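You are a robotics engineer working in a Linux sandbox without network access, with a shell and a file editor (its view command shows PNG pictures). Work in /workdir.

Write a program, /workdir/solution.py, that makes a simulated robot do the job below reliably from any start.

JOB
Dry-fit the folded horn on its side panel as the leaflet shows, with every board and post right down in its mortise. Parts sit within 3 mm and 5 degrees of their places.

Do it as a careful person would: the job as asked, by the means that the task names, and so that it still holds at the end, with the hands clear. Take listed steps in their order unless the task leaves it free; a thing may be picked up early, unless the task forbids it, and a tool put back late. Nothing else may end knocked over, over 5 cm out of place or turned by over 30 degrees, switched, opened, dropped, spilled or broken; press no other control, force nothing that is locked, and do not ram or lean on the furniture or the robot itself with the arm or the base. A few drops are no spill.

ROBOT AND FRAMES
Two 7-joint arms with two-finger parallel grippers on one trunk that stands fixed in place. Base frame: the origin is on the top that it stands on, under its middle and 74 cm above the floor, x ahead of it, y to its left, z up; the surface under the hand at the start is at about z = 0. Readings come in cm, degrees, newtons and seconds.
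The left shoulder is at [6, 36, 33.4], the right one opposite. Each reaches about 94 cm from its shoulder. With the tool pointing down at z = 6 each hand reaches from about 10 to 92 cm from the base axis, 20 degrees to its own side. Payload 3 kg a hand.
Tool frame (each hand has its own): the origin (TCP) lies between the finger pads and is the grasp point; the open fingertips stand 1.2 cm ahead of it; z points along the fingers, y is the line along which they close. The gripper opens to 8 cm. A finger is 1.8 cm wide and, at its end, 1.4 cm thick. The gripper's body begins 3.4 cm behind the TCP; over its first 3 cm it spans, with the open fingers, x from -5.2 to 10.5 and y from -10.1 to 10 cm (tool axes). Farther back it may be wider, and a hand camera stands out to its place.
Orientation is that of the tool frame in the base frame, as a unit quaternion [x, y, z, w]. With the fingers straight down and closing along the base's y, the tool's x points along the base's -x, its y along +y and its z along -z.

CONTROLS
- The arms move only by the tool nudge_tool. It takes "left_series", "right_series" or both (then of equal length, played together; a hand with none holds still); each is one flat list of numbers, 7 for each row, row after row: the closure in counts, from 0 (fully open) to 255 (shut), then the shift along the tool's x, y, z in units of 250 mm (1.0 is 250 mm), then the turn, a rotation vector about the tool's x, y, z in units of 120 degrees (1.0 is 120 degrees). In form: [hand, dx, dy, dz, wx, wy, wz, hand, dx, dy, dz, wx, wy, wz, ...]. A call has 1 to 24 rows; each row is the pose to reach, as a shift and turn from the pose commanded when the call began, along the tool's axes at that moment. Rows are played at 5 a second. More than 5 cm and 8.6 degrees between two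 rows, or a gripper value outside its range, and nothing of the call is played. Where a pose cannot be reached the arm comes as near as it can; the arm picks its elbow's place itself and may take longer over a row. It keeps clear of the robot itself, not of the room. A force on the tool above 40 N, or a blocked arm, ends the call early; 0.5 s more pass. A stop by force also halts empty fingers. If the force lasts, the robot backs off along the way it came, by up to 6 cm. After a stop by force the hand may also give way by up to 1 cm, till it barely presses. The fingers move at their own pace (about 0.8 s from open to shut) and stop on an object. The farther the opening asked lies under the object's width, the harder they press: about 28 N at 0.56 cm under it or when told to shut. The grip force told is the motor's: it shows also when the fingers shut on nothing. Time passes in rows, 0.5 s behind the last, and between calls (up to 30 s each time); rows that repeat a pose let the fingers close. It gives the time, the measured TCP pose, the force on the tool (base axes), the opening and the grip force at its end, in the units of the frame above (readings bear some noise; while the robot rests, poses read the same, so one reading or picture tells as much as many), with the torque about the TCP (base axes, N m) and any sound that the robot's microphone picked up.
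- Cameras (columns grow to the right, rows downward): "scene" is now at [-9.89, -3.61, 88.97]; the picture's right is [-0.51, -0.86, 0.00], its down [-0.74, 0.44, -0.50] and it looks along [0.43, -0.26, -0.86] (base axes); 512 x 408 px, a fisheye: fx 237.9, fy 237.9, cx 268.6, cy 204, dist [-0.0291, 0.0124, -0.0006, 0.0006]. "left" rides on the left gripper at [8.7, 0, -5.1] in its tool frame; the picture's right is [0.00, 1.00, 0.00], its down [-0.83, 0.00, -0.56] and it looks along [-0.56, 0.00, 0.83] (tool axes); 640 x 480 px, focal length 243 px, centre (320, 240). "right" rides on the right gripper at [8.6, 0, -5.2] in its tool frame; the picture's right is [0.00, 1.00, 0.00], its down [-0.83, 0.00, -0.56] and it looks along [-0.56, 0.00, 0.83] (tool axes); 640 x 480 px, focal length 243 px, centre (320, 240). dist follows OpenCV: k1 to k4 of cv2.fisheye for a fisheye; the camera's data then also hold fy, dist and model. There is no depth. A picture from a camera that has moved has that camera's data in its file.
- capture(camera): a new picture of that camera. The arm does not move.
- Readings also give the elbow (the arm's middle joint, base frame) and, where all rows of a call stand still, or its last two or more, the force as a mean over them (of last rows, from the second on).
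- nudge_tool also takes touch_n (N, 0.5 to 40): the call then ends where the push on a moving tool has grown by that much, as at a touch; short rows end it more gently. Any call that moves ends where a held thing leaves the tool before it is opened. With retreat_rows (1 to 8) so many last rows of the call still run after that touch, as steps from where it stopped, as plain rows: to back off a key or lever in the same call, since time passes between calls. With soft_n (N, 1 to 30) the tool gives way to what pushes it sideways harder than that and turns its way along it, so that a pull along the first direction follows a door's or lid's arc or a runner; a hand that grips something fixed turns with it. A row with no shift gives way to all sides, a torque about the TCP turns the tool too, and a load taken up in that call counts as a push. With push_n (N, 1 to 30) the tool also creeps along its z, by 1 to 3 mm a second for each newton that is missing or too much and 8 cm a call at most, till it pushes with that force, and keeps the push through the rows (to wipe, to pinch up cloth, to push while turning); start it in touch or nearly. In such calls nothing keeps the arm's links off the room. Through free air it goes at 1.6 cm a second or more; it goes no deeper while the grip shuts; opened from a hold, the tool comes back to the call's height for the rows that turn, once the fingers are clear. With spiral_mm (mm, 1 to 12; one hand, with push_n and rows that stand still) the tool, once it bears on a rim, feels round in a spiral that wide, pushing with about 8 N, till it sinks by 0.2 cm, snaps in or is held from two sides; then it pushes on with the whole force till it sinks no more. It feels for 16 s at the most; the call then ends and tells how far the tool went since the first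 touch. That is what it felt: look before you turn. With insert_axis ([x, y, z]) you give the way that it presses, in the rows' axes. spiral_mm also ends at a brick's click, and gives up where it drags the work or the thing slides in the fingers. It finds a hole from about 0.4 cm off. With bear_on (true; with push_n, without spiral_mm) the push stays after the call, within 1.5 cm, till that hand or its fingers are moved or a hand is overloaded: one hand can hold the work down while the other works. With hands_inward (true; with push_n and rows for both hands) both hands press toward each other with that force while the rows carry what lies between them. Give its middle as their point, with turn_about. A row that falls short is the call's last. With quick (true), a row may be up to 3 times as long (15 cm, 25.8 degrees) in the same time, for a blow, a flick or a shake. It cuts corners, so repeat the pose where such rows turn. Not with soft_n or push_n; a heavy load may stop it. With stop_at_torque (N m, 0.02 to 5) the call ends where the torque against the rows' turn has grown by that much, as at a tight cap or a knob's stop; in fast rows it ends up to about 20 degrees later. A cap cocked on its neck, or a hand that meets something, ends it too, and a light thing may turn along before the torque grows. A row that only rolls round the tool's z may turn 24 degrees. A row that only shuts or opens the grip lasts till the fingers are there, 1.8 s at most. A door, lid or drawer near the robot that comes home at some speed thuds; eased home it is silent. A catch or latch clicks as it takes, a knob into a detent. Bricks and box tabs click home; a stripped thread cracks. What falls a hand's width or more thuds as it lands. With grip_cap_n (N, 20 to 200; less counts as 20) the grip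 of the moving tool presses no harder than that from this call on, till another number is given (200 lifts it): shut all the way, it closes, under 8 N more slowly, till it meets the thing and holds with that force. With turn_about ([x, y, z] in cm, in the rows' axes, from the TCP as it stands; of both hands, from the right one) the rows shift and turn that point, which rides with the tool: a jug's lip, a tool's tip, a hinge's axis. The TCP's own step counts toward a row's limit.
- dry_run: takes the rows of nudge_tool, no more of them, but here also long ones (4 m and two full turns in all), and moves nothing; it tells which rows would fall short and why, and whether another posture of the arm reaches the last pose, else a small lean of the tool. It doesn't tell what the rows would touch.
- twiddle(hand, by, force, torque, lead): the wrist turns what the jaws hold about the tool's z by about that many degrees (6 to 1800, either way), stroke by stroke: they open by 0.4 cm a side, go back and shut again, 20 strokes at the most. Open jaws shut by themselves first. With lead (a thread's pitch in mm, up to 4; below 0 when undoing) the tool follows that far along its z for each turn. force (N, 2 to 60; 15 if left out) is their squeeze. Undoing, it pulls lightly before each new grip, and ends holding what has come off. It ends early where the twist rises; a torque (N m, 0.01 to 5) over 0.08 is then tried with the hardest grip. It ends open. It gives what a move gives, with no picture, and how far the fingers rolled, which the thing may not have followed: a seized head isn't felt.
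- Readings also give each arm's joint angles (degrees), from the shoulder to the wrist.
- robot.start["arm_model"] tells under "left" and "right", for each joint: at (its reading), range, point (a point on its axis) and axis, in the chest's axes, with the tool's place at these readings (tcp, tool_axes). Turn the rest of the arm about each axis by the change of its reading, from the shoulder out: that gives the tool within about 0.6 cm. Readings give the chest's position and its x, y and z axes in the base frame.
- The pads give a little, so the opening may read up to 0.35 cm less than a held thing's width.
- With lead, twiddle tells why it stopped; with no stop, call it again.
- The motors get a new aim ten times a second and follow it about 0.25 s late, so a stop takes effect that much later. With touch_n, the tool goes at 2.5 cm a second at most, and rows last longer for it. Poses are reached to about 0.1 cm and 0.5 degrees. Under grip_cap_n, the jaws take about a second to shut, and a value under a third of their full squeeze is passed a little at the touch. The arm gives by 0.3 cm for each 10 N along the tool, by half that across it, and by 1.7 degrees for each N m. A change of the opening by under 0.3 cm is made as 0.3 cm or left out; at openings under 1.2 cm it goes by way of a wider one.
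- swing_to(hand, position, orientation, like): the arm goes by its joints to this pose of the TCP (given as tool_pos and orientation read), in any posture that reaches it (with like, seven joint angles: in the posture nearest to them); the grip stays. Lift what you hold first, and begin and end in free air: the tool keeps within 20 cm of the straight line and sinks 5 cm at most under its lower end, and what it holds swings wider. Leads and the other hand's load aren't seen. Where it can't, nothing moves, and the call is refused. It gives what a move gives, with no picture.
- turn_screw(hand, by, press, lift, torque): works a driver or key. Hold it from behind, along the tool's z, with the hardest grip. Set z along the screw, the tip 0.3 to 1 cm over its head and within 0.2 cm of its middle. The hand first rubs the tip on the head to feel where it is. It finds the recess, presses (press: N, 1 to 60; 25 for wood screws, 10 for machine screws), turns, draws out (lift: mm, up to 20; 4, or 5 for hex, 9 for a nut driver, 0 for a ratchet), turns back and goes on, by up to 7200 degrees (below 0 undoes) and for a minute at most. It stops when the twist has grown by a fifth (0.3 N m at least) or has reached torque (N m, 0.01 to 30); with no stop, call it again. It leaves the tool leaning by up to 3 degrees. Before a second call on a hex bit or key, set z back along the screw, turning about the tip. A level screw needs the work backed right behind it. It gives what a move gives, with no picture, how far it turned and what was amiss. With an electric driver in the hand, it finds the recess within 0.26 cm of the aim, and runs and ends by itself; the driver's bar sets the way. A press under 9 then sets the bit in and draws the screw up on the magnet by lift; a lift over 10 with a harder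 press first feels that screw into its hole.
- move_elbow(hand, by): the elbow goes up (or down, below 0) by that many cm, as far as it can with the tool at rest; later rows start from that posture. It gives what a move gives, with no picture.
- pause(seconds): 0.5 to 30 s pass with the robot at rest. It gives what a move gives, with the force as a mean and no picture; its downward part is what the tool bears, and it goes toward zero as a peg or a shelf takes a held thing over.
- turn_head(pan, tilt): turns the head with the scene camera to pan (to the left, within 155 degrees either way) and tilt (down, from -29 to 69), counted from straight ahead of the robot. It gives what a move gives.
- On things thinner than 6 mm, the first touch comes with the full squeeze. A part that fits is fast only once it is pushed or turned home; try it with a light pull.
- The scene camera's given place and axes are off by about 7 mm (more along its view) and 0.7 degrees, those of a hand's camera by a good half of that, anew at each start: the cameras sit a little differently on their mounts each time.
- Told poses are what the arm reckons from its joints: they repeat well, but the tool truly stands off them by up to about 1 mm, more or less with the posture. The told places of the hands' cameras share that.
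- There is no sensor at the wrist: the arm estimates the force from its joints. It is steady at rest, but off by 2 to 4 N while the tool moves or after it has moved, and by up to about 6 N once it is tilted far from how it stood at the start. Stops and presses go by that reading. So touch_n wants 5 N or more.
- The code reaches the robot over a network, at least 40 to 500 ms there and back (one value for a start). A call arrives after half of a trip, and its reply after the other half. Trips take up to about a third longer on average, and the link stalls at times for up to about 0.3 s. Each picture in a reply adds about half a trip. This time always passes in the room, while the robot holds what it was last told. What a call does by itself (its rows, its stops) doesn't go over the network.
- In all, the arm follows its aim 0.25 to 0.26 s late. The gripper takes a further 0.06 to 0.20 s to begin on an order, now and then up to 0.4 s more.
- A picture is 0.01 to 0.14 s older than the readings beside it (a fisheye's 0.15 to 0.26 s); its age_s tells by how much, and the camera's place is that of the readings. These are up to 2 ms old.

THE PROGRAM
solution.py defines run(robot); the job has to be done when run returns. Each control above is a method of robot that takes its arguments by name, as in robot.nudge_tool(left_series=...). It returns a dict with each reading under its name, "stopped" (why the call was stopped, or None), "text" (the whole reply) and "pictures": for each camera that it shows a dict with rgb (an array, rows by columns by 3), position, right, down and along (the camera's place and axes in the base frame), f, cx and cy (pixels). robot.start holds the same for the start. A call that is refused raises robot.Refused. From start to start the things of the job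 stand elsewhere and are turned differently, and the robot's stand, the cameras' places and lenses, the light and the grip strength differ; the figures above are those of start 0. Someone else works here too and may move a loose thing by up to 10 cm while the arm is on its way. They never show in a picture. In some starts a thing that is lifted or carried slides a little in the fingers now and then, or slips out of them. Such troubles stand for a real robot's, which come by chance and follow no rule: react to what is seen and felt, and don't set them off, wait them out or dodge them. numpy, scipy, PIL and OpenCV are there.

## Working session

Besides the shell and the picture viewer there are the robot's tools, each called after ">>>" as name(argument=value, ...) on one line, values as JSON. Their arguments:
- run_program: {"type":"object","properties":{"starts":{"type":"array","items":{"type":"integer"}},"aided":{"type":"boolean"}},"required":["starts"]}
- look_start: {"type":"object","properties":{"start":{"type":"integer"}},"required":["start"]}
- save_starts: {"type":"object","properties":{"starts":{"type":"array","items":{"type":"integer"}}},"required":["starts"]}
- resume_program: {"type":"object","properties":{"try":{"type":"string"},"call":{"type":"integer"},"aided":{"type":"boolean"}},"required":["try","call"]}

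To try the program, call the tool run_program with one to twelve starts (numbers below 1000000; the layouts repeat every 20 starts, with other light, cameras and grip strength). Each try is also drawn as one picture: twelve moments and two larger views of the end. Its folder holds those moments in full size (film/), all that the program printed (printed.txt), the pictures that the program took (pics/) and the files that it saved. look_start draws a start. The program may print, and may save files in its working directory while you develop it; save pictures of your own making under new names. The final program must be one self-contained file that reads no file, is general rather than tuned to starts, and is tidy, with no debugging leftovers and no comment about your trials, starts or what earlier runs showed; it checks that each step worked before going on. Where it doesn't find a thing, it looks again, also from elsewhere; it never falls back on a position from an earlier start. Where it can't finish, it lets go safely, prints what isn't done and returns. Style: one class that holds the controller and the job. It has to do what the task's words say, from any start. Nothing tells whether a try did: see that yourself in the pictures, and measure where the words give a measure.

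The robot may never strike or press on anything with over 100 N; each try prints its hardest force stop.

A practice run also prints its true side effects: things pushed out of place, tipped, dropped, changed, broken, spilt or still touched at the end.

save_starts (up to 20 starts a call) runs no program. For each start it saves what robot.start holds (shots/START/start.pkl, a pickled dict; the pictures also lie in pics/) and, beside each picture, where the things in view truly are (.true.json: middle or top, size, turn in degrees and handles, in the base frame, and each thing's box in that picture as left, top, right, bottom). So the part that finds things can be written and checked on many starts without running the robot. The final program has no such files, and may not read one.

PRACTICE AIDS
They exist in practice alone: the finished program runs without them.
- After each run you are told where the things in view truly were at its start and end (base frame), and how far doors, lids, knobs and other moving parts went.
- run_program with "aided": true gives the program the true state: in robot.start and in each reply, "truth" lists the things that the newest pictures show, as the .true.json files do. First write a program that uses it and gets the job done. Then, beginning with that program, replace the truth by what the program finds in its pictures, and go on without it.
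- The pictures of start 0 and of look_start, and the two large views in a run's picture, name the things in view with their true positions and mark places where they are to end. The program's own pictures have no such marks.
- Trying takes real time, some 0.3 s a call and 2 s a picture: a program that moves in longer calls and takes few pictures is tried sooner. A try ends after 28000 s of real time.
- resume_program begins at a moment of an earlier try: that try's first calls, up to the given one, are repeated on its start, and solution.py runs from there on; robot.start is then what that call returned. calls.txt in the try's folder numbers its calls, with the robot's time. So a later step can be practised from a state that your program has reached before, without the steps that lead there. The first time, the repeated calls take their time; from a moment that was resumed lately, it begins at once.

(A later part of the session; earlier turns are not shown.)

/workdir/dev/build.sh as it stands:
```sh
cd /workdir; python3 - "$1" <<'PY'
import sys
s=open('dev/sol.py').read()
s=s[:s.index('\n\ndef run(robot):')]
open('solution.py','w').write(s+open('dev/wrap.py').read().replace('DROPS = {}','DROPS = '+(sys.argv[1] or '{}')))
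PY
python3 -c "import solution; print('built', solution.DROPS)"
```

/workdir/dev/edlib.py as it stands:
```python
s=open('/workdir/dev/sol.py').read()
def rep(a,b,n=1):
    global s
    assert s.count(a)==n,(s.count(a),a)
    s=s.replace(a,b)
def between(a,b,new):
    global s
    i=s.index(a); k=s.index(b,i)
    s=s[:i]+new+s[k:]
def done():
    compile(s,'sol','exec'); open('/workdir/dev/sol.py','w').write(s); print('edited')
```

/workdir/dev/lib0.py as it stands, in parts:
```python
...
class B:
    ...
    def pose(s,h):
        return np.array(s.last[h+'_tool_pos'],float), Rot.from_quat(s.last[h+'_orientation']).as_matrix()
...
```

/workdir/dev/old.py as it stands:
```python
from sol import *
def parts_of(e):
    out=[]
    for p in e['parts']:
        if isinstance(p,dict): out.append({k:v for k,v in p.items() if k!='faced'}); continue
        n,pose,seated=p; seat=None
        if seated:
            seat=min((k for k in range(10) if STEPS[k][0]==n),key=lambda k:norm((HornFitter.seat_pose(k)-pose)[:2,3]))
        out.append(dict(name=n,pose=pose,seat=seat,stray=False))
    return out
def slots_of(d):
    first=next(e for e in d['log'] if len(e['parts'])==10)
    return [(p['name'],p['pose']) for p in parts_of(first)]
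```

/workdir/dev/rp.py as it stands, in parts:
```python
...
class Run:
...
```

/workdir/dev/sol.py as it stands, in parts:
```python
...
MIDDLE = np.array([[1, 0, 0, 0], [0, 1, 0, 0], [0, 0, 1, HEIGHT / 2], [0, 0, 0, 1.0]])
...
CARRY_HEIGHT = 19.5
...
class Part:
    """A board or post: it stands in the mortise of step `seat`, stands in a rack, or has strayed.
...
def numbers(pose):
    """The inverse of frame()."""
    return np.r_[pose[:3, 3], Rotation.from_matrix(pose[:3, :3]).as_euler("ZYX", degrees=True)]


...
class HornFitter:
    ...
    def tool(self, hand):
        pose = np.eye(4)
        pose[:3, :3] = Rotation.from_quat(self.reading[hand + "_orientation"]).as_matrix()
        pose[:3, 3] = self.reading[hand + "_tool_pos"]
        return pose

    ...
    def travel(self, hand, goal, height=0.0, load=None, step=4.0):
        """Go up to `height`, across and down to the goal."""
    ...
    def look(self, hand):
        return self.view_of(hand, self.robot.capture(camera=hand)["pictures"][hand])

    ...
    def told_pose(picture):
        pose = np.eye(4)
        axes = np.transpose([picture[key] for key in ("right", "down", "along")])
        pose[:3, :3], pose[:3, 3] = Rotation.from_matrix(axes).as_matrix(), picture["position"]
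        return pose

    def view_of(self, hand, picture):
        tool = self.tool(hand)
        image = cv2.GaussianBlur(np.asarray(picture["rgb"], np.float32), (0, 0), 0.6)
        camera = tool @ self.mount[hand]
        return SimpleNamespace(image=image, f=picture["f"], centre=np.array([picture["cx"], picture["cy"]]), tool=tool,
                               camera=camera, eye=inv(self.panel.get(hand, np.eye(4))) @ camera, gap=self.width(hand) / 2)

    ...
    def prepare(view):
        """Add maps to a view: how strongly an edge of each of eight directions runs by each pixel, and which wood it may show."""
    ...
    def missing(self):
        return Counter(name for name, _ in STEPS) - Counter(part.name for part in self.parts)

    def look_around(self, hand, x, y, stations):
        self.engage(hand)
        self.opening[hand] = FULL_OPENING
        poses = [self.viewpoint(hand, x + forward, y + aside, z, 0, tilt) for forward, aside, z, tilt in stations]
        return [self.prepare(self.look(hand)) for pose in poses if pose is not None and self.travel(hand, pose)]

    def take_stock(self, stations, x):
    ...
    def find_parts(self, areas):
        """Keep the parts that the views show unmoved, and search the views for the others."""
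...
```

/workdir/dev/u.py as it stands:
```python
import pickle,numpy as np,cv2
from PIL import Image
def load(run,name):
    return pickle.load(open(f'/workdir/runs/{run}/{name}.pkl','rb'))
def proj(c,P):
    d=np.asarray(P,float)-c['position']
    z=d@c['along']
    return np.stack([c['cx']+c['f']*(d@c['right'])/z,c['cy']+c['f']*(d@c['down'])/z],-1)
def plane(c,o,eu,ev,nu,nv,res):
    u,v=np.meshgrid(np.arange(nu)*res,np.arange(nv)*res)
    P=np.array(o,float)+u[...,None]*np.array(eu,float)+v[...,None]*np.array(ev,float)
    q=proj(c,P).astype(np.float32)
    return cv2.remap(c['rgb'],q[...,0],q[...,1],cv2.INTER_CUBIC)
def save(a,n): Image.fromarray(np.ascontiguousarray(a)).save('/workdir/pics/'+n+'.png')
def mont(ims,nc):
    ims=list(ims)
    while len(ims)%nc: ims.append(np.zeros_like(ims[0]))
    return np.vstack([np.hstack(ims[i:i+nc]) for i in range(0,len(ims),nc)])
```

View /workdir/runs/054_start219/film.png

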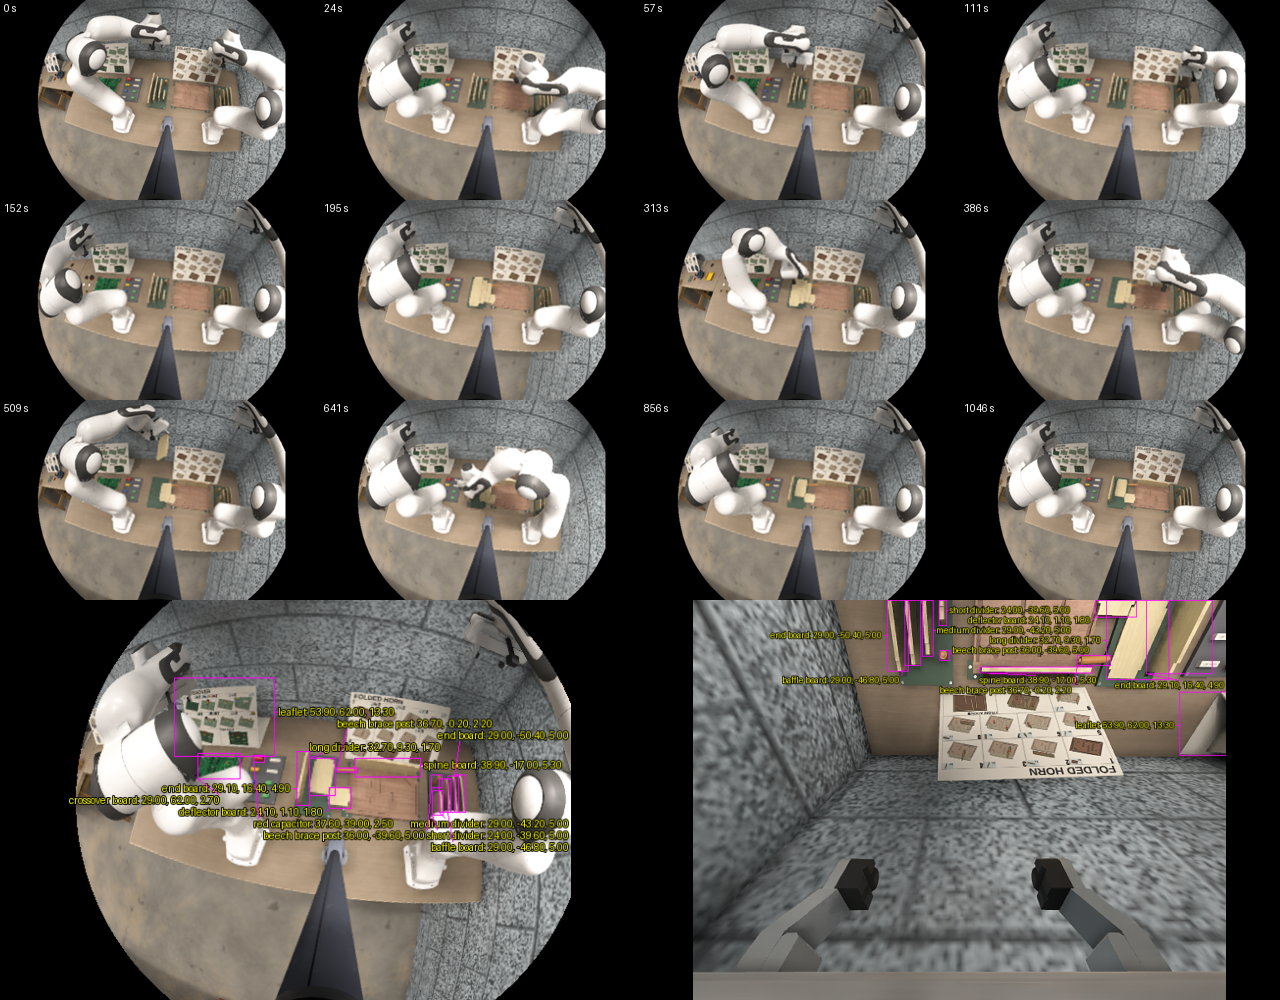

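```bash
cd /workdir/runs/054_start219; ls pics | wc -l; ls pics | head -5; sed -n 1,5p calls.txt | cut -c1-200; wc -l calls.txt; cat ../../dev/ev.sh ../../dev/res.py ../../dev/xa.py ../../dev/mv.py
```

```text
420
000_left.json
000_left.png
000_right.json
000_right.png
000_scene.json
1 3.8 s nudge_tool
2 5.3 s swing_to
3 6.9 s nudge_tool
4 7.0 s capture
5 9.8 s nudge_tool
594 calls.txt
# ev.sh RUN [FROM] [TO] [width]: main events
awk -v a=${2:-0} -v b=${3:-9999} '{match($0,/#[0-9]+/); k=substr($0,RSTART+1,RLENGTH-1)+0; if (k>=a && k<=b) print}' /workdir/runs/$1/notes.txt | grep "REMEDY\|ASTRAY\|plan \|pinch\|near\|in air\|STOP\|MAKE\|found\|INJECT \|SLID" | grep -v "STOP.*\(insert\|pinch_up\).*as much as was asked" | sed 's/np.float64//g; s/stopped in row/row/; s/the force on the tool changed by as much as was asked.*/touch/; s/; the commanded.*//; s/, approached as far.*//; s/ (hand on some.*//; s/^\[[0-9]*s /[/' | tr -s ' ' | cut -c1-${4:-110} | uniq -c | sed 's/^ *1 //; s/^ *//'
"""res.py RUN K SCRIPT : solution.py that resumes RUN at its picture K and runs SCRIPT's go(job)."""
import sys,pickle,base64,numpy as np
from old import parts_of,slots_of
run,k,script=sys.argv[1],int(sys.argv[2]),sys.argv[3]
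d=pickle.load(open(f'/workdir/runs/{run}/log.pkl','rb')); e=d['log'][k-1]
calls=[l.split() for l in open(f'/workdir/runs/{run}/calls.txt')]
caps=[int(c[0]) for c in calls if c[-1]=='capture']
call=caps[len(caps)-len(d['log'])+k-1]
st=dict(start={k:v for k,v in d['start'].items() if k!='truth'},mount=d['mount'],panel=d['panel'],parts=parts_of(e),hand=e['hand'],aim=e['aim'],width=e['width'],
        slots=e['slots'] if 'step' not in e else slots_of(d))
s=open('sol.py').read(); s=s[:s.index('\n\ndef run(robot):')]
s+=open('wrap.py').read()
s+=f"\n\nimport base64\nSTATE=pickle.loads(base64.b64decode({base64.b64encode(pickle.dumps(st))!r}))\n"+open(script).read()
open('/workdir/solution.py','w').write(s); print('call',call)
def go(job):
    try:
        job.assemble(); print("DONE")
    except (Unfinished, job.robot.Refused) as trouble:
        print("Stopped", trouble)
    job.let_go()
import sys,glob,os
from u import *
run=sys.argv[1] if sys.argv[1]!='-' else max(os.listdir('/workdir/runs'))
fs=sorted((f for f in glob.glob(f'/workdir/runs/{run}/pics/*.png') if not os.path.basename(f).startswith('000')),key=lambda f:int(os.path.basename(f).split('_')[0]))
ks=[int(k) for k in sys.argv[2].split(',')]; sc=float(sys.argv[3]) if len(sys.argv)>3 else 0.7
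ims=[]
for k in ks:
    a=np.array(Image.open(fs[k-1]).convert('RGB'))
    if a.shape[1]==640: a=a[::-1,::-1]
    a=cv2.resize(a,(int(640*sc),int(480*sc)),interpolation=cv2.INTER_AREA); cv2.putText(a,str(k),(5,20),0,0.6,(255,0,0),2); ims.append(a)
save(mont(ims,min(len(ims),3 if sc>0.55 else 4)),'a'); print(run,len(fs))
```

```bash
cd /workdir/dev; ./build.sh; sed -n 75,125p /workdir/runs/054_start219/calls.txt | tr '\n' ';'
```

```text
built {}
75 129.9 s swing_to;76 130.9 s nudge_tool;77 134.3 s nudge_tool;78 135.8 s swing_to;79 135.9 s capture;80 137.4 s nudge_tool;81 137.5 s capture;82 138.9 s nudge_tool;83 139.0 s capture;84 140.5 s nudge_tool;85 140.6 s capture;86 152.3 s nudge_tool;87 153.9 s swing_to;88 155.8 s nudge_tool;89 159.7 s nudge_tool;90 161.3 s swing_to;91 161.4 s capture;92 163.3 s nudge_tool;93 165.0 s nudge_tool;94 166.2 s nudge_tool;95 167.8 s nudge_tool;96 169.2 s nudge_tool;97 169.2 s capture;98 171.9 s nudge_tool;99 172.5 s nudge_tool;100 176.9 s nudge_tool;101 178.7 s swing_to;102 178.8 s capture;103 180.3 s nudge_tool;104 180.3 s capture;105 181.8 s nudge_tool;106 181.9 s capture;107 184.7 s nudge_tool;108 186.1 s swing_to;109 186.2 s capture;110 187.6 s nudge_tool;111 187.7 s capture;112 189.4 s nudge_tool;113 189.4 s capture;114 190.9 s nudge_tool;115 191.0 s capture;116 194.7 s nudge_tool;117 195.6 s nudge_tool;118 199.4 s nudge_tool;119 201.2 s swing_to;120 201.2 s capture;121 202.7 s nudge_tool;122 202.8 s capture;123 204.4 s nudge_tool;124 204.5 s capture;125 206.0 s nudge_tool;
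```

>>> run_program(starts=[219], aided=true)

```text
start 219: the program ran to its end; ended at 763 s after 496 calls; force stops 0; side effects: none; picture: runs/055_start219/film.png
truly, at the start (base frame, cm): spine board middle [29.0, 16.4, 5.0], turned 0.0 degrees; long divider middle [29.0, 9.2, 5.0], turned 0.0 degrees; medium divider middle [29.0, -43.2, 5.0], turned 0.0 degrees; short divider middle [24.0, -39.6, 5.0], turned 0.0 degrees; deflector board middle [24.0, 5.6, 5.0], turned 0.0 degrees; baffle board middle [29.0, -46.8, 5.0], turned 0.0 degrees; end board middle [29.0, 12.8, 5.0], turned 0.0 degrees; end board middle [29.0, -50.4, 5.0], turned 0.0 degrees; beech brace post middle [36.0, 5.6, 5.0], turned 90.0 degrees; beech brace post middle [36.0, -39.6, 5.0], turned 90.0 degrees; leaflet middle [53.8, -19.9, 13.3], turned -88.0 degrees; mortised side panel middle [29.0, -17.0, 0.8], turned -90.0 degrees; red capacitor middle [37.6, 39.0, 2.5], turned -90.0 degrees
truly, at the end (base frame, cm): spine board middle [38.9, -17.0, 5.3], turned 90.0 degrees; long divider middle [27.9, -11.1, 5.3], turned 0.0 degrees; medium divider middle [31.2, -14.9, 5.3], turned 5.0 degrees; short divider middle [25.5, -20.6, 5.3], turned 5.0 degrees; deflector board middle [35.1, -27.1, 5.3], turned 45.0 degrees; baffle board middle [19.1, -12.7, 5.3], turned -90.0 degrees; end board middle [29.0, -30.9, 5.3], turned 0.0 degrees; end board middle [29.0, -3.2, 5.3], turned 0.0 degrees; beech brace post middle [23.5, -26.0, 5.3], turned 90.0 degrees; beech brace post middle [32.5, -7.1, 5.3], turned 91.0 degrees; leaflet middle [53.9, 62.0, 13.3], turned -90.0 degrees; crossover board middle [29.0, 62.0, 2.7], turned -90.0 degrees; red capacitor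 middle [37.6, 39.0, 2.5], turned -90.0 degrees
All boards and posts are down in their mortises.
```

```bash
cd /workdir/dev; ./ev.sh 055_start219 | head -40; python3 mv.py 054_start219 25,26,27,28,29,30 0.66
```

```text
[#22] found medium divider [ 0.03 -26.16 3.55 0.06 0.06 -0.13] 0.88
[#22] found short divider [ -4.96 -22.57 3.54 0.04 -0.19 -0.33] 0.87
[#22] found post [ 7.02 -22.55 3.54 26.8 -0.27 -0.09] 0.81
[#22] found long divider [ 0.1 26.2 3.54 0.12 -0.07 -0.55] 0.79
[#22] found end board [ 0.04 -33.38 3.53 0.01 -0.15 -0.67] 0.9
[#22] found baffle [ 0.04 -29.79 3.55 0.11 -0.25 -0.71] 0.86
[#22] found post [ 7.12 22.62 3.52 78.05 0.3 179.4 ] 0.82
[#22] found deflector [-4.89 22.6 3.55 0.21 -0.18 -0.74] 0.79
[#22] found spine [ 0.07 33.44 3.49 -179.93 0.13 -0.24] 0.75
[#22] found end board [ 0.08 29.82 3.53 0.15 -0.12 -0.23] 0.73
[#24] plan spine right (0, 0, (0.0), 0, 2.7)
[#30] plan long divider right (180, 180, (0.0), 0, 2.7)
[#36] plan medium divider right (180, 180, (-4.0), 10, 2.3)
[#42] plan short divider left (0, 180, (3.5), 0, 2.7)
[#43] SLID short divider [ 0.15 0. -2.72 -0. -1.48 0.01]
[#44] SLID short divider [ 0.01 0. 0.64 -0. 0.03 -0. ]
[#45] SLID short divider [-0.16 -0. -0.55 -0. 1.44 -0.01]
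[#48] ASTRAY
[#59] found short divider [ -1.63 -3.43 4.13 -174.88 7.05 0.36] 0.71
[#71] found short divider [-1.7 -3.44 4.12 4.89 -7. -0.33] 0.85
[#71] REMEDY short divider ('take', 'left', 180, 0)
[#73] plan short divider left (180, 180, (0.0), 0, 2.7)
[#90] plan deflector left (180, 180, (0.0), 0, 2.7)
[#96] plan post right (300, 0, 0, 10, 2.3)
[#102] plan post left (330, 0, 0, 15, 2.3)
[#108] plan baffle right (180, 180, (-0.5), 15, 1.5)
[#114] plan baffle left (180, 0, (-1.0), 0, 2.7)
[#120] plan end board right (180, 180, (-1.0), 10, 1.9)
[#126] plan end board left (180, 180, (0.0), 0, 2.7)
054_start219 207
```

View /workdir/pics/a.png

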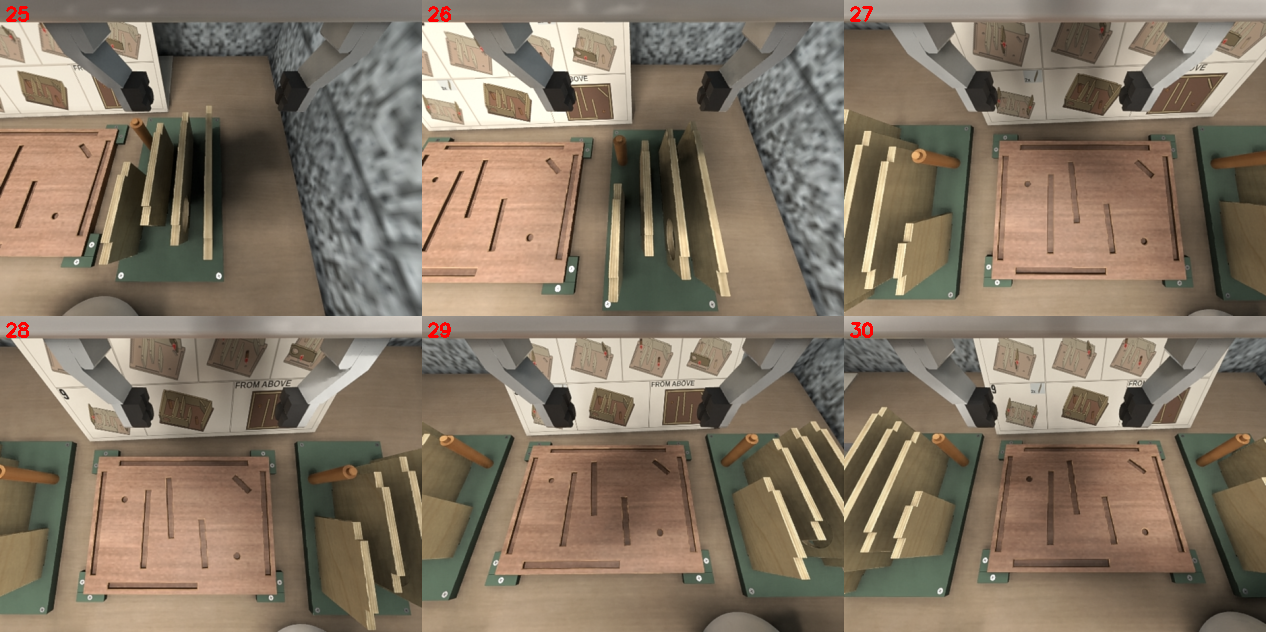

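```bash
cd /workdir/dev; awk '$4=="capture"{k++; if($1>=75&&$1<=116)printf "%s:%s ", $1,k}' /workdir/runs/054_start219/calls.txt; python3 mv.py 054_start219 33,34,35,36,37,38 0.66; ls /workdir/runs/054_start219/film
```

```text
79:31 81:32 83:33 85:34 91:35 97:36 102:37 104:38 106:39 109:40 111:41 113:42 115:43 054_start219 207
00_0s.png
01_24s.png
02_57s.png
03_111s.png
04_152s.png
05_195s.png
06_313s.png
07_386s.png
08_509s.png
09_641s.png
10_856s.png
11_1046s.png
```

View /workdir/pics/a.png

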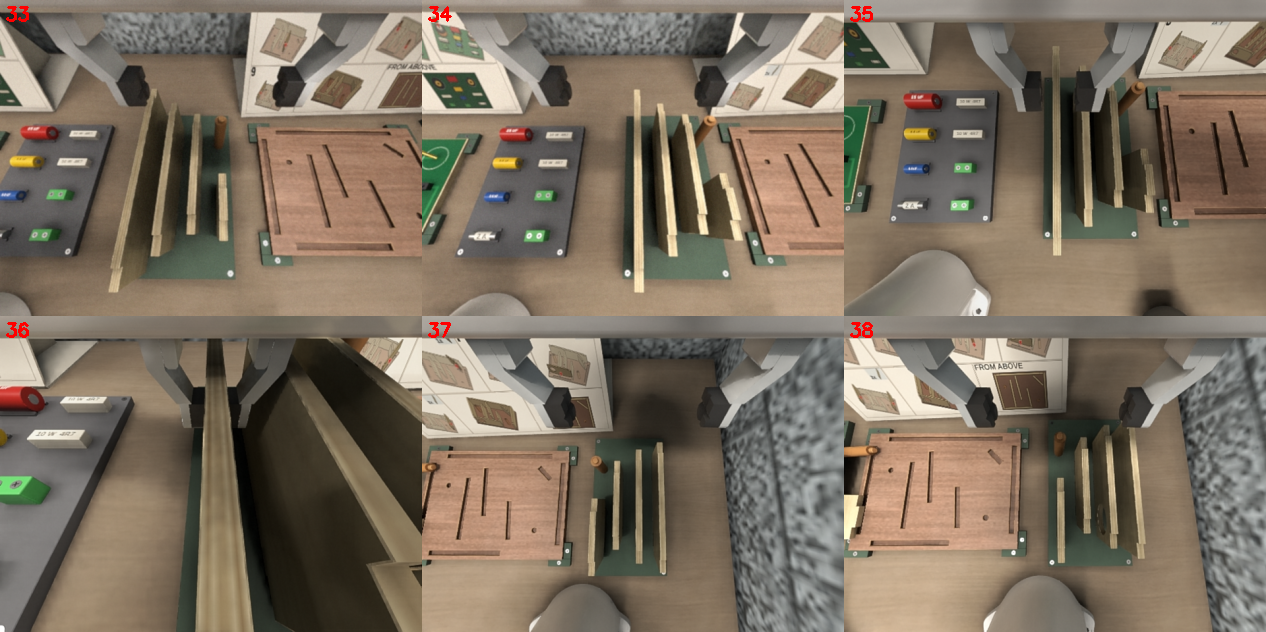

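```bash
cd /workdir/dev; awk '$4=="capture"{k++} k>=23&&k<=26{printf "%s;", $0}' /workdir/runs/055_start219/calls.txt; echo; python3 - <<'EOF'
import json,glob
fs=sorted((f for f in glob.glob('/workdir/runs/054_start219/pics/*.json') if '/000' not in f and 'true' not in f),key=lambda f:int(f.split('/')[-1].split('_')[0]))
for k in (35,36,37): print(fs[k-1][-16:], json.load(open(fs[k-1])))
EOF
grep -n "SOUND\|STOP" /workdir/runs/055_start219/notes.txt | head -8 | cut -c1-200; python3 mv.py 054_start219 41,42,45,46,47,48 0.66
```

```text
59 112.1 s capture;60 114.0 s nudge_tool;61 115.5 s nudge_tool;62 117.0 s nudge_tool;63 118.9 s nudge_tool;64 120.3 s nudge_tool;65 120.4 s capture;66 122.6 s nudge_tool;67 126.8 s nudge_tool;68 126.9 s capture;69 129.5 s nudge_tool;70 129.6 s capture;71 130.9 s nudge_tool;72 131.9 s nudge_tool;73 134.9 s nudge_tool;
s/109_right.json {'position': [23.41, 16.43, 27.78], 'right': [0.0032, 1.0, -0.004], 'down': [0.9874, -0.0025, 0.1583], 'along': [0.1583, -0.0045, -0.9874], 'f': 242.8, 'cx': 320.0, 'cy': 240.0, 'age_s': 0.037}
s/115_right.json {'position': [20.35, 16.48, 12.51], 'right': [0.0006, 1.0, -0.004], 'down': [0.8281, 0.0018, 0.5606], 'along': [0.5606, -0.0037, -0.8281], 'f': 242.8, 'cx': 320.0, 'cy': 240.0, 'age_s': 0.053}
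s/121_right.json {'position': [29.41, -46.06, 34.74], 'right': [-0.0039, 1.0, 0.0008], 'down': [0.9875, 0.0038, 0.158], 'along': [0.158, 0.0014, -0.9875], 'f': 242.8, 'cx': 320.0, 'cy': 240.0, 'age_s': 0.046}
34:[167s #32] STOP right insert stopped in row 11 (right hand): the force on the tool changed by as much as was asked; the commanded pose now lies on the row's line, as far along as 
054_start219 207
```

View /workdir/pics/a.png

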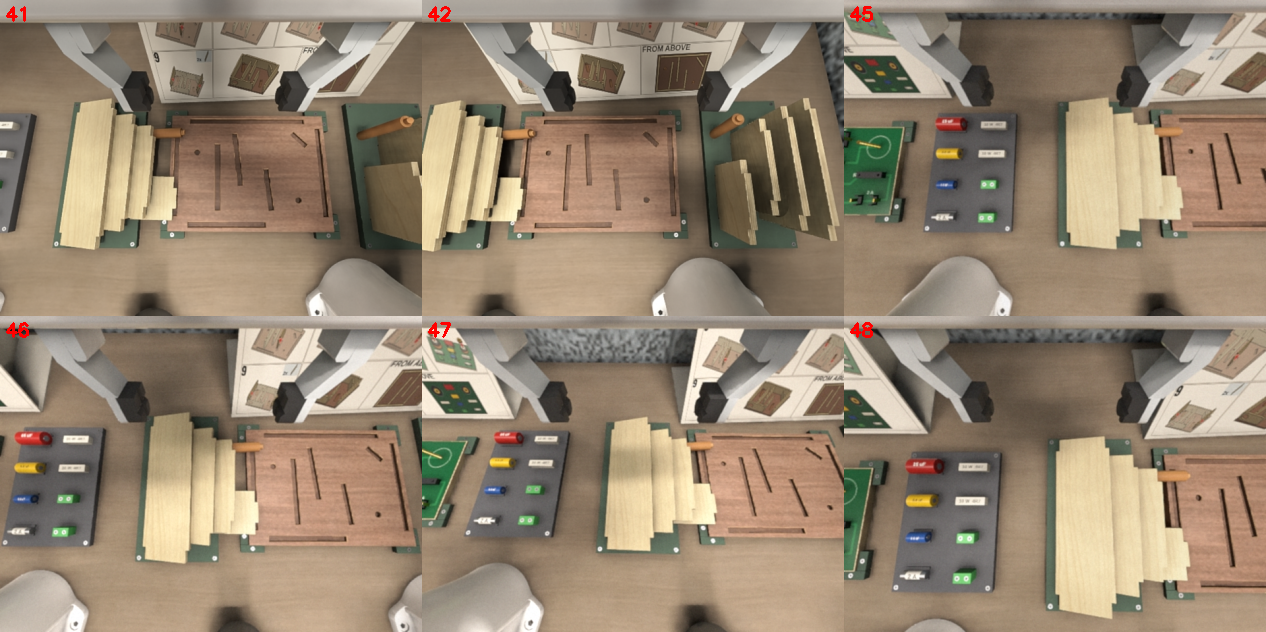

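```bash
cd /workdir; cat > solution.py <<'EOF'
from PIL import Image
def run(robot):
    print(robot.start["text"][:1500])
    for i, cam in enumerate(("right", "scene")):
        Image.fromarray(robot.capture(camera=cam)["pictures"][cam]["rgb"]).save(f"m{i}.png")
EOF
```

```text
(no output)
```

>>> resume_program(try="054_start219", call=98)

```text
start 219: the program ran to its end; ended at 172 s after 2 calls; force stops 0; side effects: none; picture: runs/056_start219/film.png
truly, at the start (base frame, cm): spine board middle [29.0, 16.4, 5.0], turned 0.0 degrees; long divider middle [29.0, 9.2, 5.0], turned 0.0 degrees; medium divider middle [29.0, -43.2, 5.0], turned 0.0 degrees; short divider middle [24.0, -39.6, 5.0], turned 0.0 degrees; deflector board middle [24.0, 5.6, 5.0], turned 0.0 degrees; baffle board middle [29.0, -46.8, 5.0], turned 0.0 degrees; end board middle [29.0, 12.8, 5.0], turned 0.0 degrees; end board middle [29.0, -50.4, 5.0], turned 0.0 degrees; beech brace post middle [36.0, 5.6, 5.0], turned 90.0 degrees; beech brace post middle [36.0, -39.6, 5.0], turned 90.0 degrees; leaflet middle [53.8, -19.9, 13.3], turned -88.0 degrees; mortised side panel middle [29.0, -17.0, 0.8], turned -90.0 degrees; red capacitor middle [37.6, 39.0, 2.5], turned -90.0 degrees
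truly, at the end (base frame, cm): spine board middle [29.1, 12.6, 2.6], turned 0.0 degrees; long divider middle [28.9, 4.9, 2.7], turned -2.0 degrees; medium divider middle [29.0, -43.2, 5.0], turned 0.0 degrees; short divider middle [24.0, -39.6, 5.0], turned 0.0 degrees; deflector board middle [23.9, 0.8, 1.8], turned -1.0 degrees; end board middle [29.0, 8.5, 2.7], turned -1.0 degrees; beech brace post middle [36.0, -0.5, 2.2], turned 32.0 degrees; terminal plug middle [26.1, 31.0, 1.7], turned -90.0 degrees; ceramic resistor middle [31.8, 31.0, 1.5], turned -90.0 degrees; terminal plug middle [20.4, 31.0, 1.7], turned -90.0 degrees; ceramic resistor middle [37.5, 31.0, 1.5], turned -90.0 degrees; yellow capacitor middle [31.9, 39.0, 2.2], turned -90.0 degrees; blue capacitor middle [26.0, 39.0, 2.0], turned -90.0 degrees; red capacitor middle [37.6, 39.0, 2.5], turned -90.0 degrees; mortised side panel middle [29.0, -17.0, 0.8], turned -90.0 degrees; leaflet middle [53.9, 62.0, 13.3], turned -90.0 degrees
t: 171.9
left_tool_pos: [36.83, 61.73, 40.13]
left_orientation: [-0.338, 0.941, 0.0, 0.0]
left_wrist_force: [-0.1, -0.7, -0.3]
left_moment: [0.09, -0.21, 0.01]
left_width: 8.01
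left_grasp_force: 0.2
left_joint angles: [-38.5, -28.2, -1.2, 136.7, -0.5, 71.6, 0.2]
left_elbow: [-0.1, 31.3, 65.12]
right_tool_pos: [28.98, 16.4, 11.81]
right_orientation: [0.0, 1.0, -0.001, -0.001]
right_wrist_force: [0.2, 1.6, 0.1]
right_moment: [-0.21, -0.06, -0.13]
right_width: 0.0
right_grasp_force: 16.4
right_joint angles: [70.8, 22.8, -4.4, 122.5, 3.1, 35.0, 64.2]
right_elbow: [13.1, -17.48, 59.41]
right joints allow a turn about the tool's z of: [80.0, -310.0]
chest position: [0.0, 0.01, 33.4]
chest axes: [[1.0, 0.0, 0.0], [0.0, 1.0, 0.0], [0.0, 0.0, 1.0]]
head pan, tilt: [8.1, 68.8]
stopped in row 8 (right hand): the held thing left the tool; the commanded pose is now the measured one
```

>>> resume_program(try="054_start219", call=99)

```text
start 219: the program ran to its end; ended at 176 s after 2 calls; force stops 0; side effects: horn spine is still touched; picture: runs/057_start219/film.png
truly, at the start (base frame, cm): spine board middle [29.0, 16.4, 5.0], turned 0.0 degrees; long divider middle [29.0, 9.2, 5.0], turned 0.0 degrees; medium divider middle [29.0, -43.2, 5.0], turned 0.0 degrees; short divider middle [24.0, -39.6, 5.0], turned 0.0 degrees; deflector board middle [24.0, 5.6, 5.0], turned 0.0 degrees; baffle board middle [29.0, -46.8, 5.0], turned 0.0 degrees; end board middle [29.0, 12.8, 5.0], turned 0.0 degrees; end board middle [29.0, -50.4, 5.0], turned 0.0 degrees; beech brace post middle [36.0, 5.6, 5.0], turned 90.0 degrees; beech brace post middle [36.0, -39.6, 5.0], turned 90.0 degrees; leaflet middle [53.8, -19.9, 13.3], turned -88.0 degrees; mortised side panel middle [29.0, -17.0, 0.8], turned -90.0 degrees; red capacitor middle [37.6, 39.0, 2.5], turned -90.0 degrees
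truly, at the end (base frame, cm): spine board middle [29.0, 16.4, 17.1], turned 0.0 degrees; long divider middle [29.0, 9.2, 5.0], turned 0.0 degrees; medium divider middle [29.0, -43.2, 5.0], turned 0.0 degrees; short divider middle [24.0, -39.6, 5.0], turned 0.0 degrees; deflector board middle [24.0, 5.6, 5.0], turned 0.0 degrees; baffle board middle [29.0, -46.8, 5.0], turned 0.0 degrees; end board middle [29.0, 12.8, 5.0], turned 0.0 degrees; beech brace post middle [36.0, 5.6, 5.0], turned 90.0 degrees; beech brace post middle [36.0, -39.6, 5.0], turned 90.0 degrees; terminal plug middle [26.1, 31.0, 1.7], turned -90.0 degrees; ceramic resistor middle [31.8, 31.0, 1.5], turned -90.0 degrees; terminal plug middle [20.4, 31.0, 1.7], turned -90.0 degrees; ceramic resistor middle [37.5, 31.0, 1.5], turned -90.0 degrees; yellow capacitor middle [31.9, 39.0, 2.2], turned -90.0 degrees; blue capacitor middle [26.0, 39.0, 2.0], turned -90.0 degrees; red capacitor middle [37.6, 39.0, 2.5], turned -90.0 degrees
t: 175.3
left_tool_pos: [36.82, 61.73, 40.13]
left_orientation: [-0.338, 0.941, 0.0, 0.0]
left_wrist_force: [-0.2, -0.4, -0.4]
left_moment: [0.07, -0.22, 0.01]
left_width: 8.01
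left_grasp_force: 0.2
left_joint angles: [-38.5, -28.2, -1.2, 136.7, -0.5, 71.6, 0.2]
left_elbow: [-0.1, 31.3, 65.12]
right_tool_pos: [28.98, 16.39, 19.46]
right_orientation: [0.0, 1.0, -0.001, -0.001]
right_wrist_force: [-0.8, -0.6, -1.0]
right_moment: [-0.01, -0.13, 0.03]
right_width: 0.88
right_grasp_force: 20.9
right_joint angles: [70.6, 14.4, -4.4, 121.5, 1.7, 44.4, 65.2]
right_elbow: [11.8, -21.28, 62.01]
right joints allow a turn about the tool's z of: [60.0, -280.0]
chest position: [0.0, 0.01, 33.4]
chest axes: [[1.0, 0.0, 0.0], [0.0, 1.0, 0.0], [0.0, 0.0, 1.0]]
head pan, tilt: [8.1, 68.8]
```

```bash
cd /workdir/dev; cat > e.py <<'EOF'
from edlib import *
rep('''        return [self.prepare(self.look(hand)) for pose in poses if pose is not None and self.travel(hand, pose)]
''','''        return [self.prepare(self.look(hand)) for pose in poses if pose is not None and self.travel(hand, pose, CARRY_HEIGHT)]
''')
done()
EOF
python3 e.py; python3 res.py 055_start219 24 xa.py; cat t_room.py t_sim.py
```

```text
edited
call 65
"""t_room.py RUN K : what tidy would do in the state logged at picture K"""
import sys,time
from rp import *
r=Run(sys.argv[1]); j=r.j; k=int(sys.argv[2])
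j.parts=[Part(**p) for p in (parts_of(r.log[k]) if k>0 else r.d['parts'])]; j.slots=[Part(n,p) for n,p in r.log[k]['slots']]
def carry(part,plan): print('  carry',part.name,plan.hand,numbers(plan.seat).round(1)); part.pose,part.seat=plan.seat,None
j.carry=carry; strays=[p for p in j.parts if p.stray]; print([(p.name,numbers(p.pose@MIDDLE).round(1)) for p in strays])
t=time.time(); rem=j.remedy(strays); print(rem and rem[1],round(time.time()-t))
if not rem:
    print(j.make_room(strays),round(time.time()-t)); rem=j.remedy(strays); print(rem and rem[1])
if rem: print([a if isinstance(a,(str,float,bool)) else (numbers(inv(j.panel[rem[2].args[0]])@a@DOWN) if a.shape==(4,4) else a).round(1) for a in rem[2].args] if rem[1][0]=='drag' else '')
if rem and rem[1][0]=='remove': print(numbers(rem[2].args[1].lying@rem[2].args[1].grasp@DOWN).round(1),numbers(rem[2].args[2]@MIDDLE).round(1))
"""t_sim.py RUN K [names to restore] : play tidy/do_step on the model alone, with deeds taken to succeed"""
import sys,time
from rp import *
def simulate(j,verbose=True):
    log=[]
    def seat(part,plan):
        part.pose,part.stray=plan.seat,False; part.seat=None; part.seat=None if j.in_rack(plan.seat) else j.open_steps()[0]
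        if part.name=='baffle' and not part.opening: part.opening=1
    def carry(part,plan): log.append(f"{part.name[:3]}>{'rack' if j.in_rack(plan.seat) else 'seat'}"); seat(part,plan)
    def pass_on(part,pinch):
        part.opening=pinch.end; plan=j.handover(part,pinch.air,pinch,pinch.grasp); log.append(f"PASS {part.name[:3]} {pinch.hand[0]}"); seat(part,plan)
    def remove(part,pinch,place): log.append('REMOVE '+part.name[:3]); part.pose=place; j.settle_sim(part)
    def drag(hand,start,shift):
        part=j.last_part; log.append(f'DRAG {part.name[:3]} {shift[:2].round()}'); m=part.pose@MIDDLE; pts=apply(part.pose,j.bulk(part.name,0.45))+shift
        part.pose=frame(*(m[:3,3]+shift)[:2],j.ground(pts).max()+0.45,numbers(m)[3],0,90)@inv(MIDDLE)
    def tip_up(part,upright,hand,tools,opening):
        part=j.last_part; log.append('TIP '+part.name[:3]); x,y,z,yaw=numbers(part.pose)[:4]; part.pose=frame(x,y,RACK_FLOOR if abs(y)>20 else -0.6,yaw); j.settle(part,[])
    j.carry,j.pass_on,j.remove,j.drag,j.tip_up=carry,pass_on,remove,drag,tip_up
    j.settle_sim=lambda part: j.settle(part,[]); j.face_baffle=lambda part: setattr(part,'opening',part.opening or 1)
    rem=j.remedy
    def remedy(strays):
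        got=rem(strays)
        if got: j.last_part=got[0]
        return got
    j.remedy=remedy; j.note=lambda *a: None
    for _ in range(40):
        if not j.open_steps(): return True,log
        if not (j.tidy() or j.do_step()): break
    return False,log+[str([(p.name[:3],numbers(p.pose@MIDDLE).round()) for p in j.parts if p.stray])]
if __name__=='__main__':
    r=Run(sys.argv[1]); j=r.j; k=int(sys.argv[2])
    j.parts=[Part(**p) for p in (parts_of(r.log[k]) if k>0 else r.d['parts'])]; j.slots=[Part(n,p) for n,p in r.log[k]['slots']]
    t=time.time(); print(*simulate(j),round(time.time()-t))
```

>>> resume_program(try="054_start219", call=98, aided=true)

```text
start 219: the program ran to its end; ended at 725 s after 366 calls; force stops 0; side effects: none; picture: runs/058_start219/film.png
truly, at the start (base frame, cm): spine board middle [29.0, 16.4, 5.0], turned 0.0 degrees; long divider middle [29.0, 9.2, 5.0], turned 0.0 degrees; medium divider middle [29.0, -43.2, 5.0], turned 0.0 degrees; short divider middle [24.0, -39.6, 5.0], turned 0.0 degrees; deflector board middle [24.0, 5.6, 5.0], turned 0.0 degrees; baffle board middle [29.0, -46.8, 5.0], turned 0.0 degrees; end board middle [29.0, 12.8, 5.0], turned 0.0 degrees; end board middle [29.0, -50.4, 5.0], turned 0.0 degrees; beech brace post middle [36.0, 5.6, 5.0], turned 90.0 degrees; beech brace post middle [36.0, -39.6, 5.0], turned 90.0 degrees; leaflet middle [53.8, -19.9, 13.3], turned -88.0 degrees; mortised side panel middle [29.0, -17.0, 0.8], turned -90.0 degrees; red capacitor middle [37.6, 39.0, 2.5], turned -90.0 degrees
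truly, at the end (base frame, cm): spine board middle [38.9, -17.0, 5.3], turned 90.0 degrees; long divider middle [27.9, -11.1, 5.3], turned 0.0 degrees; medium divider middle [31.3, -14.9, 5.3], turned 5.0 degrees; short divider middle [25.5, -20.6, 5.3], turned 5.0 degrees; deflector board middle [35.1, -27.1, 5.3], turned 45.0 degrees; baffle board middle [19.2, -12.7, 5.3], turned -90.0 degrees; end board middle [29.0, -30.9, 5.3], turned 0.0 degrees; end board middle [29.0, -3.2, 5.3], turned 0.0 degrees; beech brace post middle [23.5, -26.0, 5.3], turned 92.0 degrees; beech brace post middle [32.5, -7.1, 5.3], turned 90.0 degrees; leaflet middle [53.9, 62.0, 13.3], turned -90.0 degrees; crossover board middle [29.0, 62.0, 2.7], turned -90.0 degrees; red capacitor middle [37.6, 39.0, 2.5], turned -90.0 degrees
DONE
```

```bash
cd /workdir/dev; ./ev.sh 058_start219 | grep -v found | cut -c1-80 | head -40; cat rp.py; awk '$4=="capture"{k++; t[k]=$2} END{for(i=44;i<=k;i++) if (t[i]-t[i-1]>9) printf "%d@%d ", i,t[i]}' /workdir/runs/054_start219/calls.txt
```

```text
[#13] plan spine right (0, 0, (0.0), 0, 2.7)
[#19] plan long divider right (180, 180, (0.0), 0, 2.7)
[#25] plan medium divider right (180, 180, (-4.0), 10, 2.3)
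[#31] plan short divider left (0, 180, (3.5), 0, 2.7)
[#37] plan deflector left (180, 180, (0.0), 0, 2.7)
[#38] SLID deflector [-0. 0. -1.43 0. 0. 0. ]
[#43] plan post right (300, 0, 0, 10, 2.3)
[#49] plan post left (330, 0, 0, 15, 2.3)
[#55] plan baffle right (180, 180, (-0.5), 15, 1.5)
[#61] plan baffle left (180, 0, (-1.0), 0, 2.7)
[#67] plan end board right (180, 180, (-1.0), 10, 1.9)
[#73] plan end board left (180, 180, (0.0), 0, 2.7)
[#74] SLID end board [ 0. -0. -1.62 -0. 0. 0. ]
import pickle,glob,os,numpy as np,cv2
from PIL import Image
from sol import *
from u import save,mont
from old import parts_of,slots_of
np.set_printoptions(suppress=True,precision=3,linewidth=200)
class Run:
    def __init__(s,name,cls=None):
        s.dir='/workdir/runs/'+name; d=pickle.load(open(s.dir+'/log.pkl','rb')); s.d=d; s.log=[None]+d['log']
        s.files=[None]+sorted((f for f in glob.glob(s.dir+'/pics/*.png') if not os.path.basename(f).startswith('000')),key=lambda f:int(os.path.basename(f).split('_')[0]))
        s.files=[None]+s.files[len(s.files)-len(d['log']):]
        st=dict(d['start']); st['pictures']=pickle.load(open('/workdir/shots/0/start.pkl','rb'))['pictures']
        class R: start=st
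        class J(cls or HornFitter):
            def note(self,*a):
                if s.verbose: print(*a)
        s.verbose=True
        s.j=J(R); s.j.mount=dict(d['mount']); s.j.panel=dict(d['panel'])
    def rgb(s,k): return np.array(Image.open(s.files[k]).convert('RGB'))
    def view(s,k):
        e=s.log[k]; j=s.j; j.reading=dict(j.reading); j.reading[e['hand']+'_width']=e['width']; j.reading[e['hand']+'_tool_pos']=e['tool'][:3,3]; j.reading[e['hand']+'_orientation']=Rotation.from_matrix(e['tool'][:3,:3]).as_quat()
        j.parts=[Part(**p) for p in parts_of(e)]
        return j.view_of(e['hand'],dict(e['picture'],rgb=s.rgb(k)))
44@201 48@236 56@259 60@300 63@326 64@347 76@396 80@425 88@448 92@487 95@513 96@533 108@585 112@617 125@675 129@698 137@721 141@766 148@787 152@840 159@861 163@878 171@903 174@920 181@940 185@960 193@983 197@1002 204@1023 
```

```bash
cd /workdir/dev; cat > t_off.py <<'EOF'
"""t_off.py RUN REFRUN FIRST LAST : survey pictures of a clean run through find_parts"""
import sys,json,time
from rp import *
def load(run,ref):
    r=Run(ref); j=r.j
    fs=sorted((f for f in glob.glob(f'/workdir/runs/{run}/pics/*.png') if not os.path.basename(f).startswith('000')),key=lambda f:int(os.path.basename(f).split('_')[0]))
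    nominal={e['hand']:inv(e['tool'])@j.told_pose(e['picture']) for e in r.log[1:]}
    def view(k):
        f=fs[k-1]; hand=f[:-4].split('_')[-1]; p=json.load(open(f[:-3]+'json')); tool=j.told_pose(p)@inv(nominal[hand])
        j.reading=dict(j.reading); j.reading[hand+'_width']=8.0; j.reading[hand+'_tool_pos']=tool[:3,3]; j.reading[hand+'_orientation']=Rotation.from_matrix(tool[:3,:3]).as_quat()
        return j.prepare(j.view_of(hand,dict(p,rgb=np.array(Image.open(f).convert('RGB')))))
    j.parts=[Part(**p) for p in r.log[24]['parts']]; j.slots=[Part(n,p) for n,p in r.log[24]['slots']]
    return r,j,view
def areas_of(vs):
    out={}
    for v in vs: out.setdefault(int(np.digitize(v.eye[1,3],(-15,15))),[]).append(v)
    return list(out.values())
if __name__=='__main__':
    r,j,view=load(sys.argv[1],sys.argv[2])
    for span in sys.argv[3:]:
        a,b=map(int,span.split('-')); vs=[view(k) for k in range(a,b+1)]; r.verbose=False
        j.find_parts(areas_of(vs)); print(span,[len(x) for x in areas_of(vs)],dict(j.missing()))
        for p in j.parts:
            if p.stray: print('   ',p.name,numbers(p.pose@MIDDLE).round(1),p.doubtful)
    pickle.dump([vars(p) for p in j.parts],open('off.pkl','wb'))
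EOF
python3 t_off.py 054_start219 055_start219 37-48 197-207; python3 mv.py 054_start219 64,76,96,108,125,137 0.66
```

```text
37-48 [3, 4, 5] {'long divider': 1}
    spine [ 0.2 29.6  1.1  0.1 -0.2 76.3] False
    end board [ 0.1 25.5  1.2 -1.1 -0.6 75.9] False
    deflector [-5.  17.7  0.4 -0.5  0.2 87.3] False
    post [ 7.  16.7  1.4  3.1  0.  93.5] True
197-207 [3, 4, 4] {}
    long divider [  3.8  26.3   0.3 179.    0.7  90.8] False
    deflector [-4.7 18.1  0.4 -1.3 -0.2 87.5] False
    post [ 7.8 16.8  0.8  3.   0.  84. ] False
054_start219 207
```

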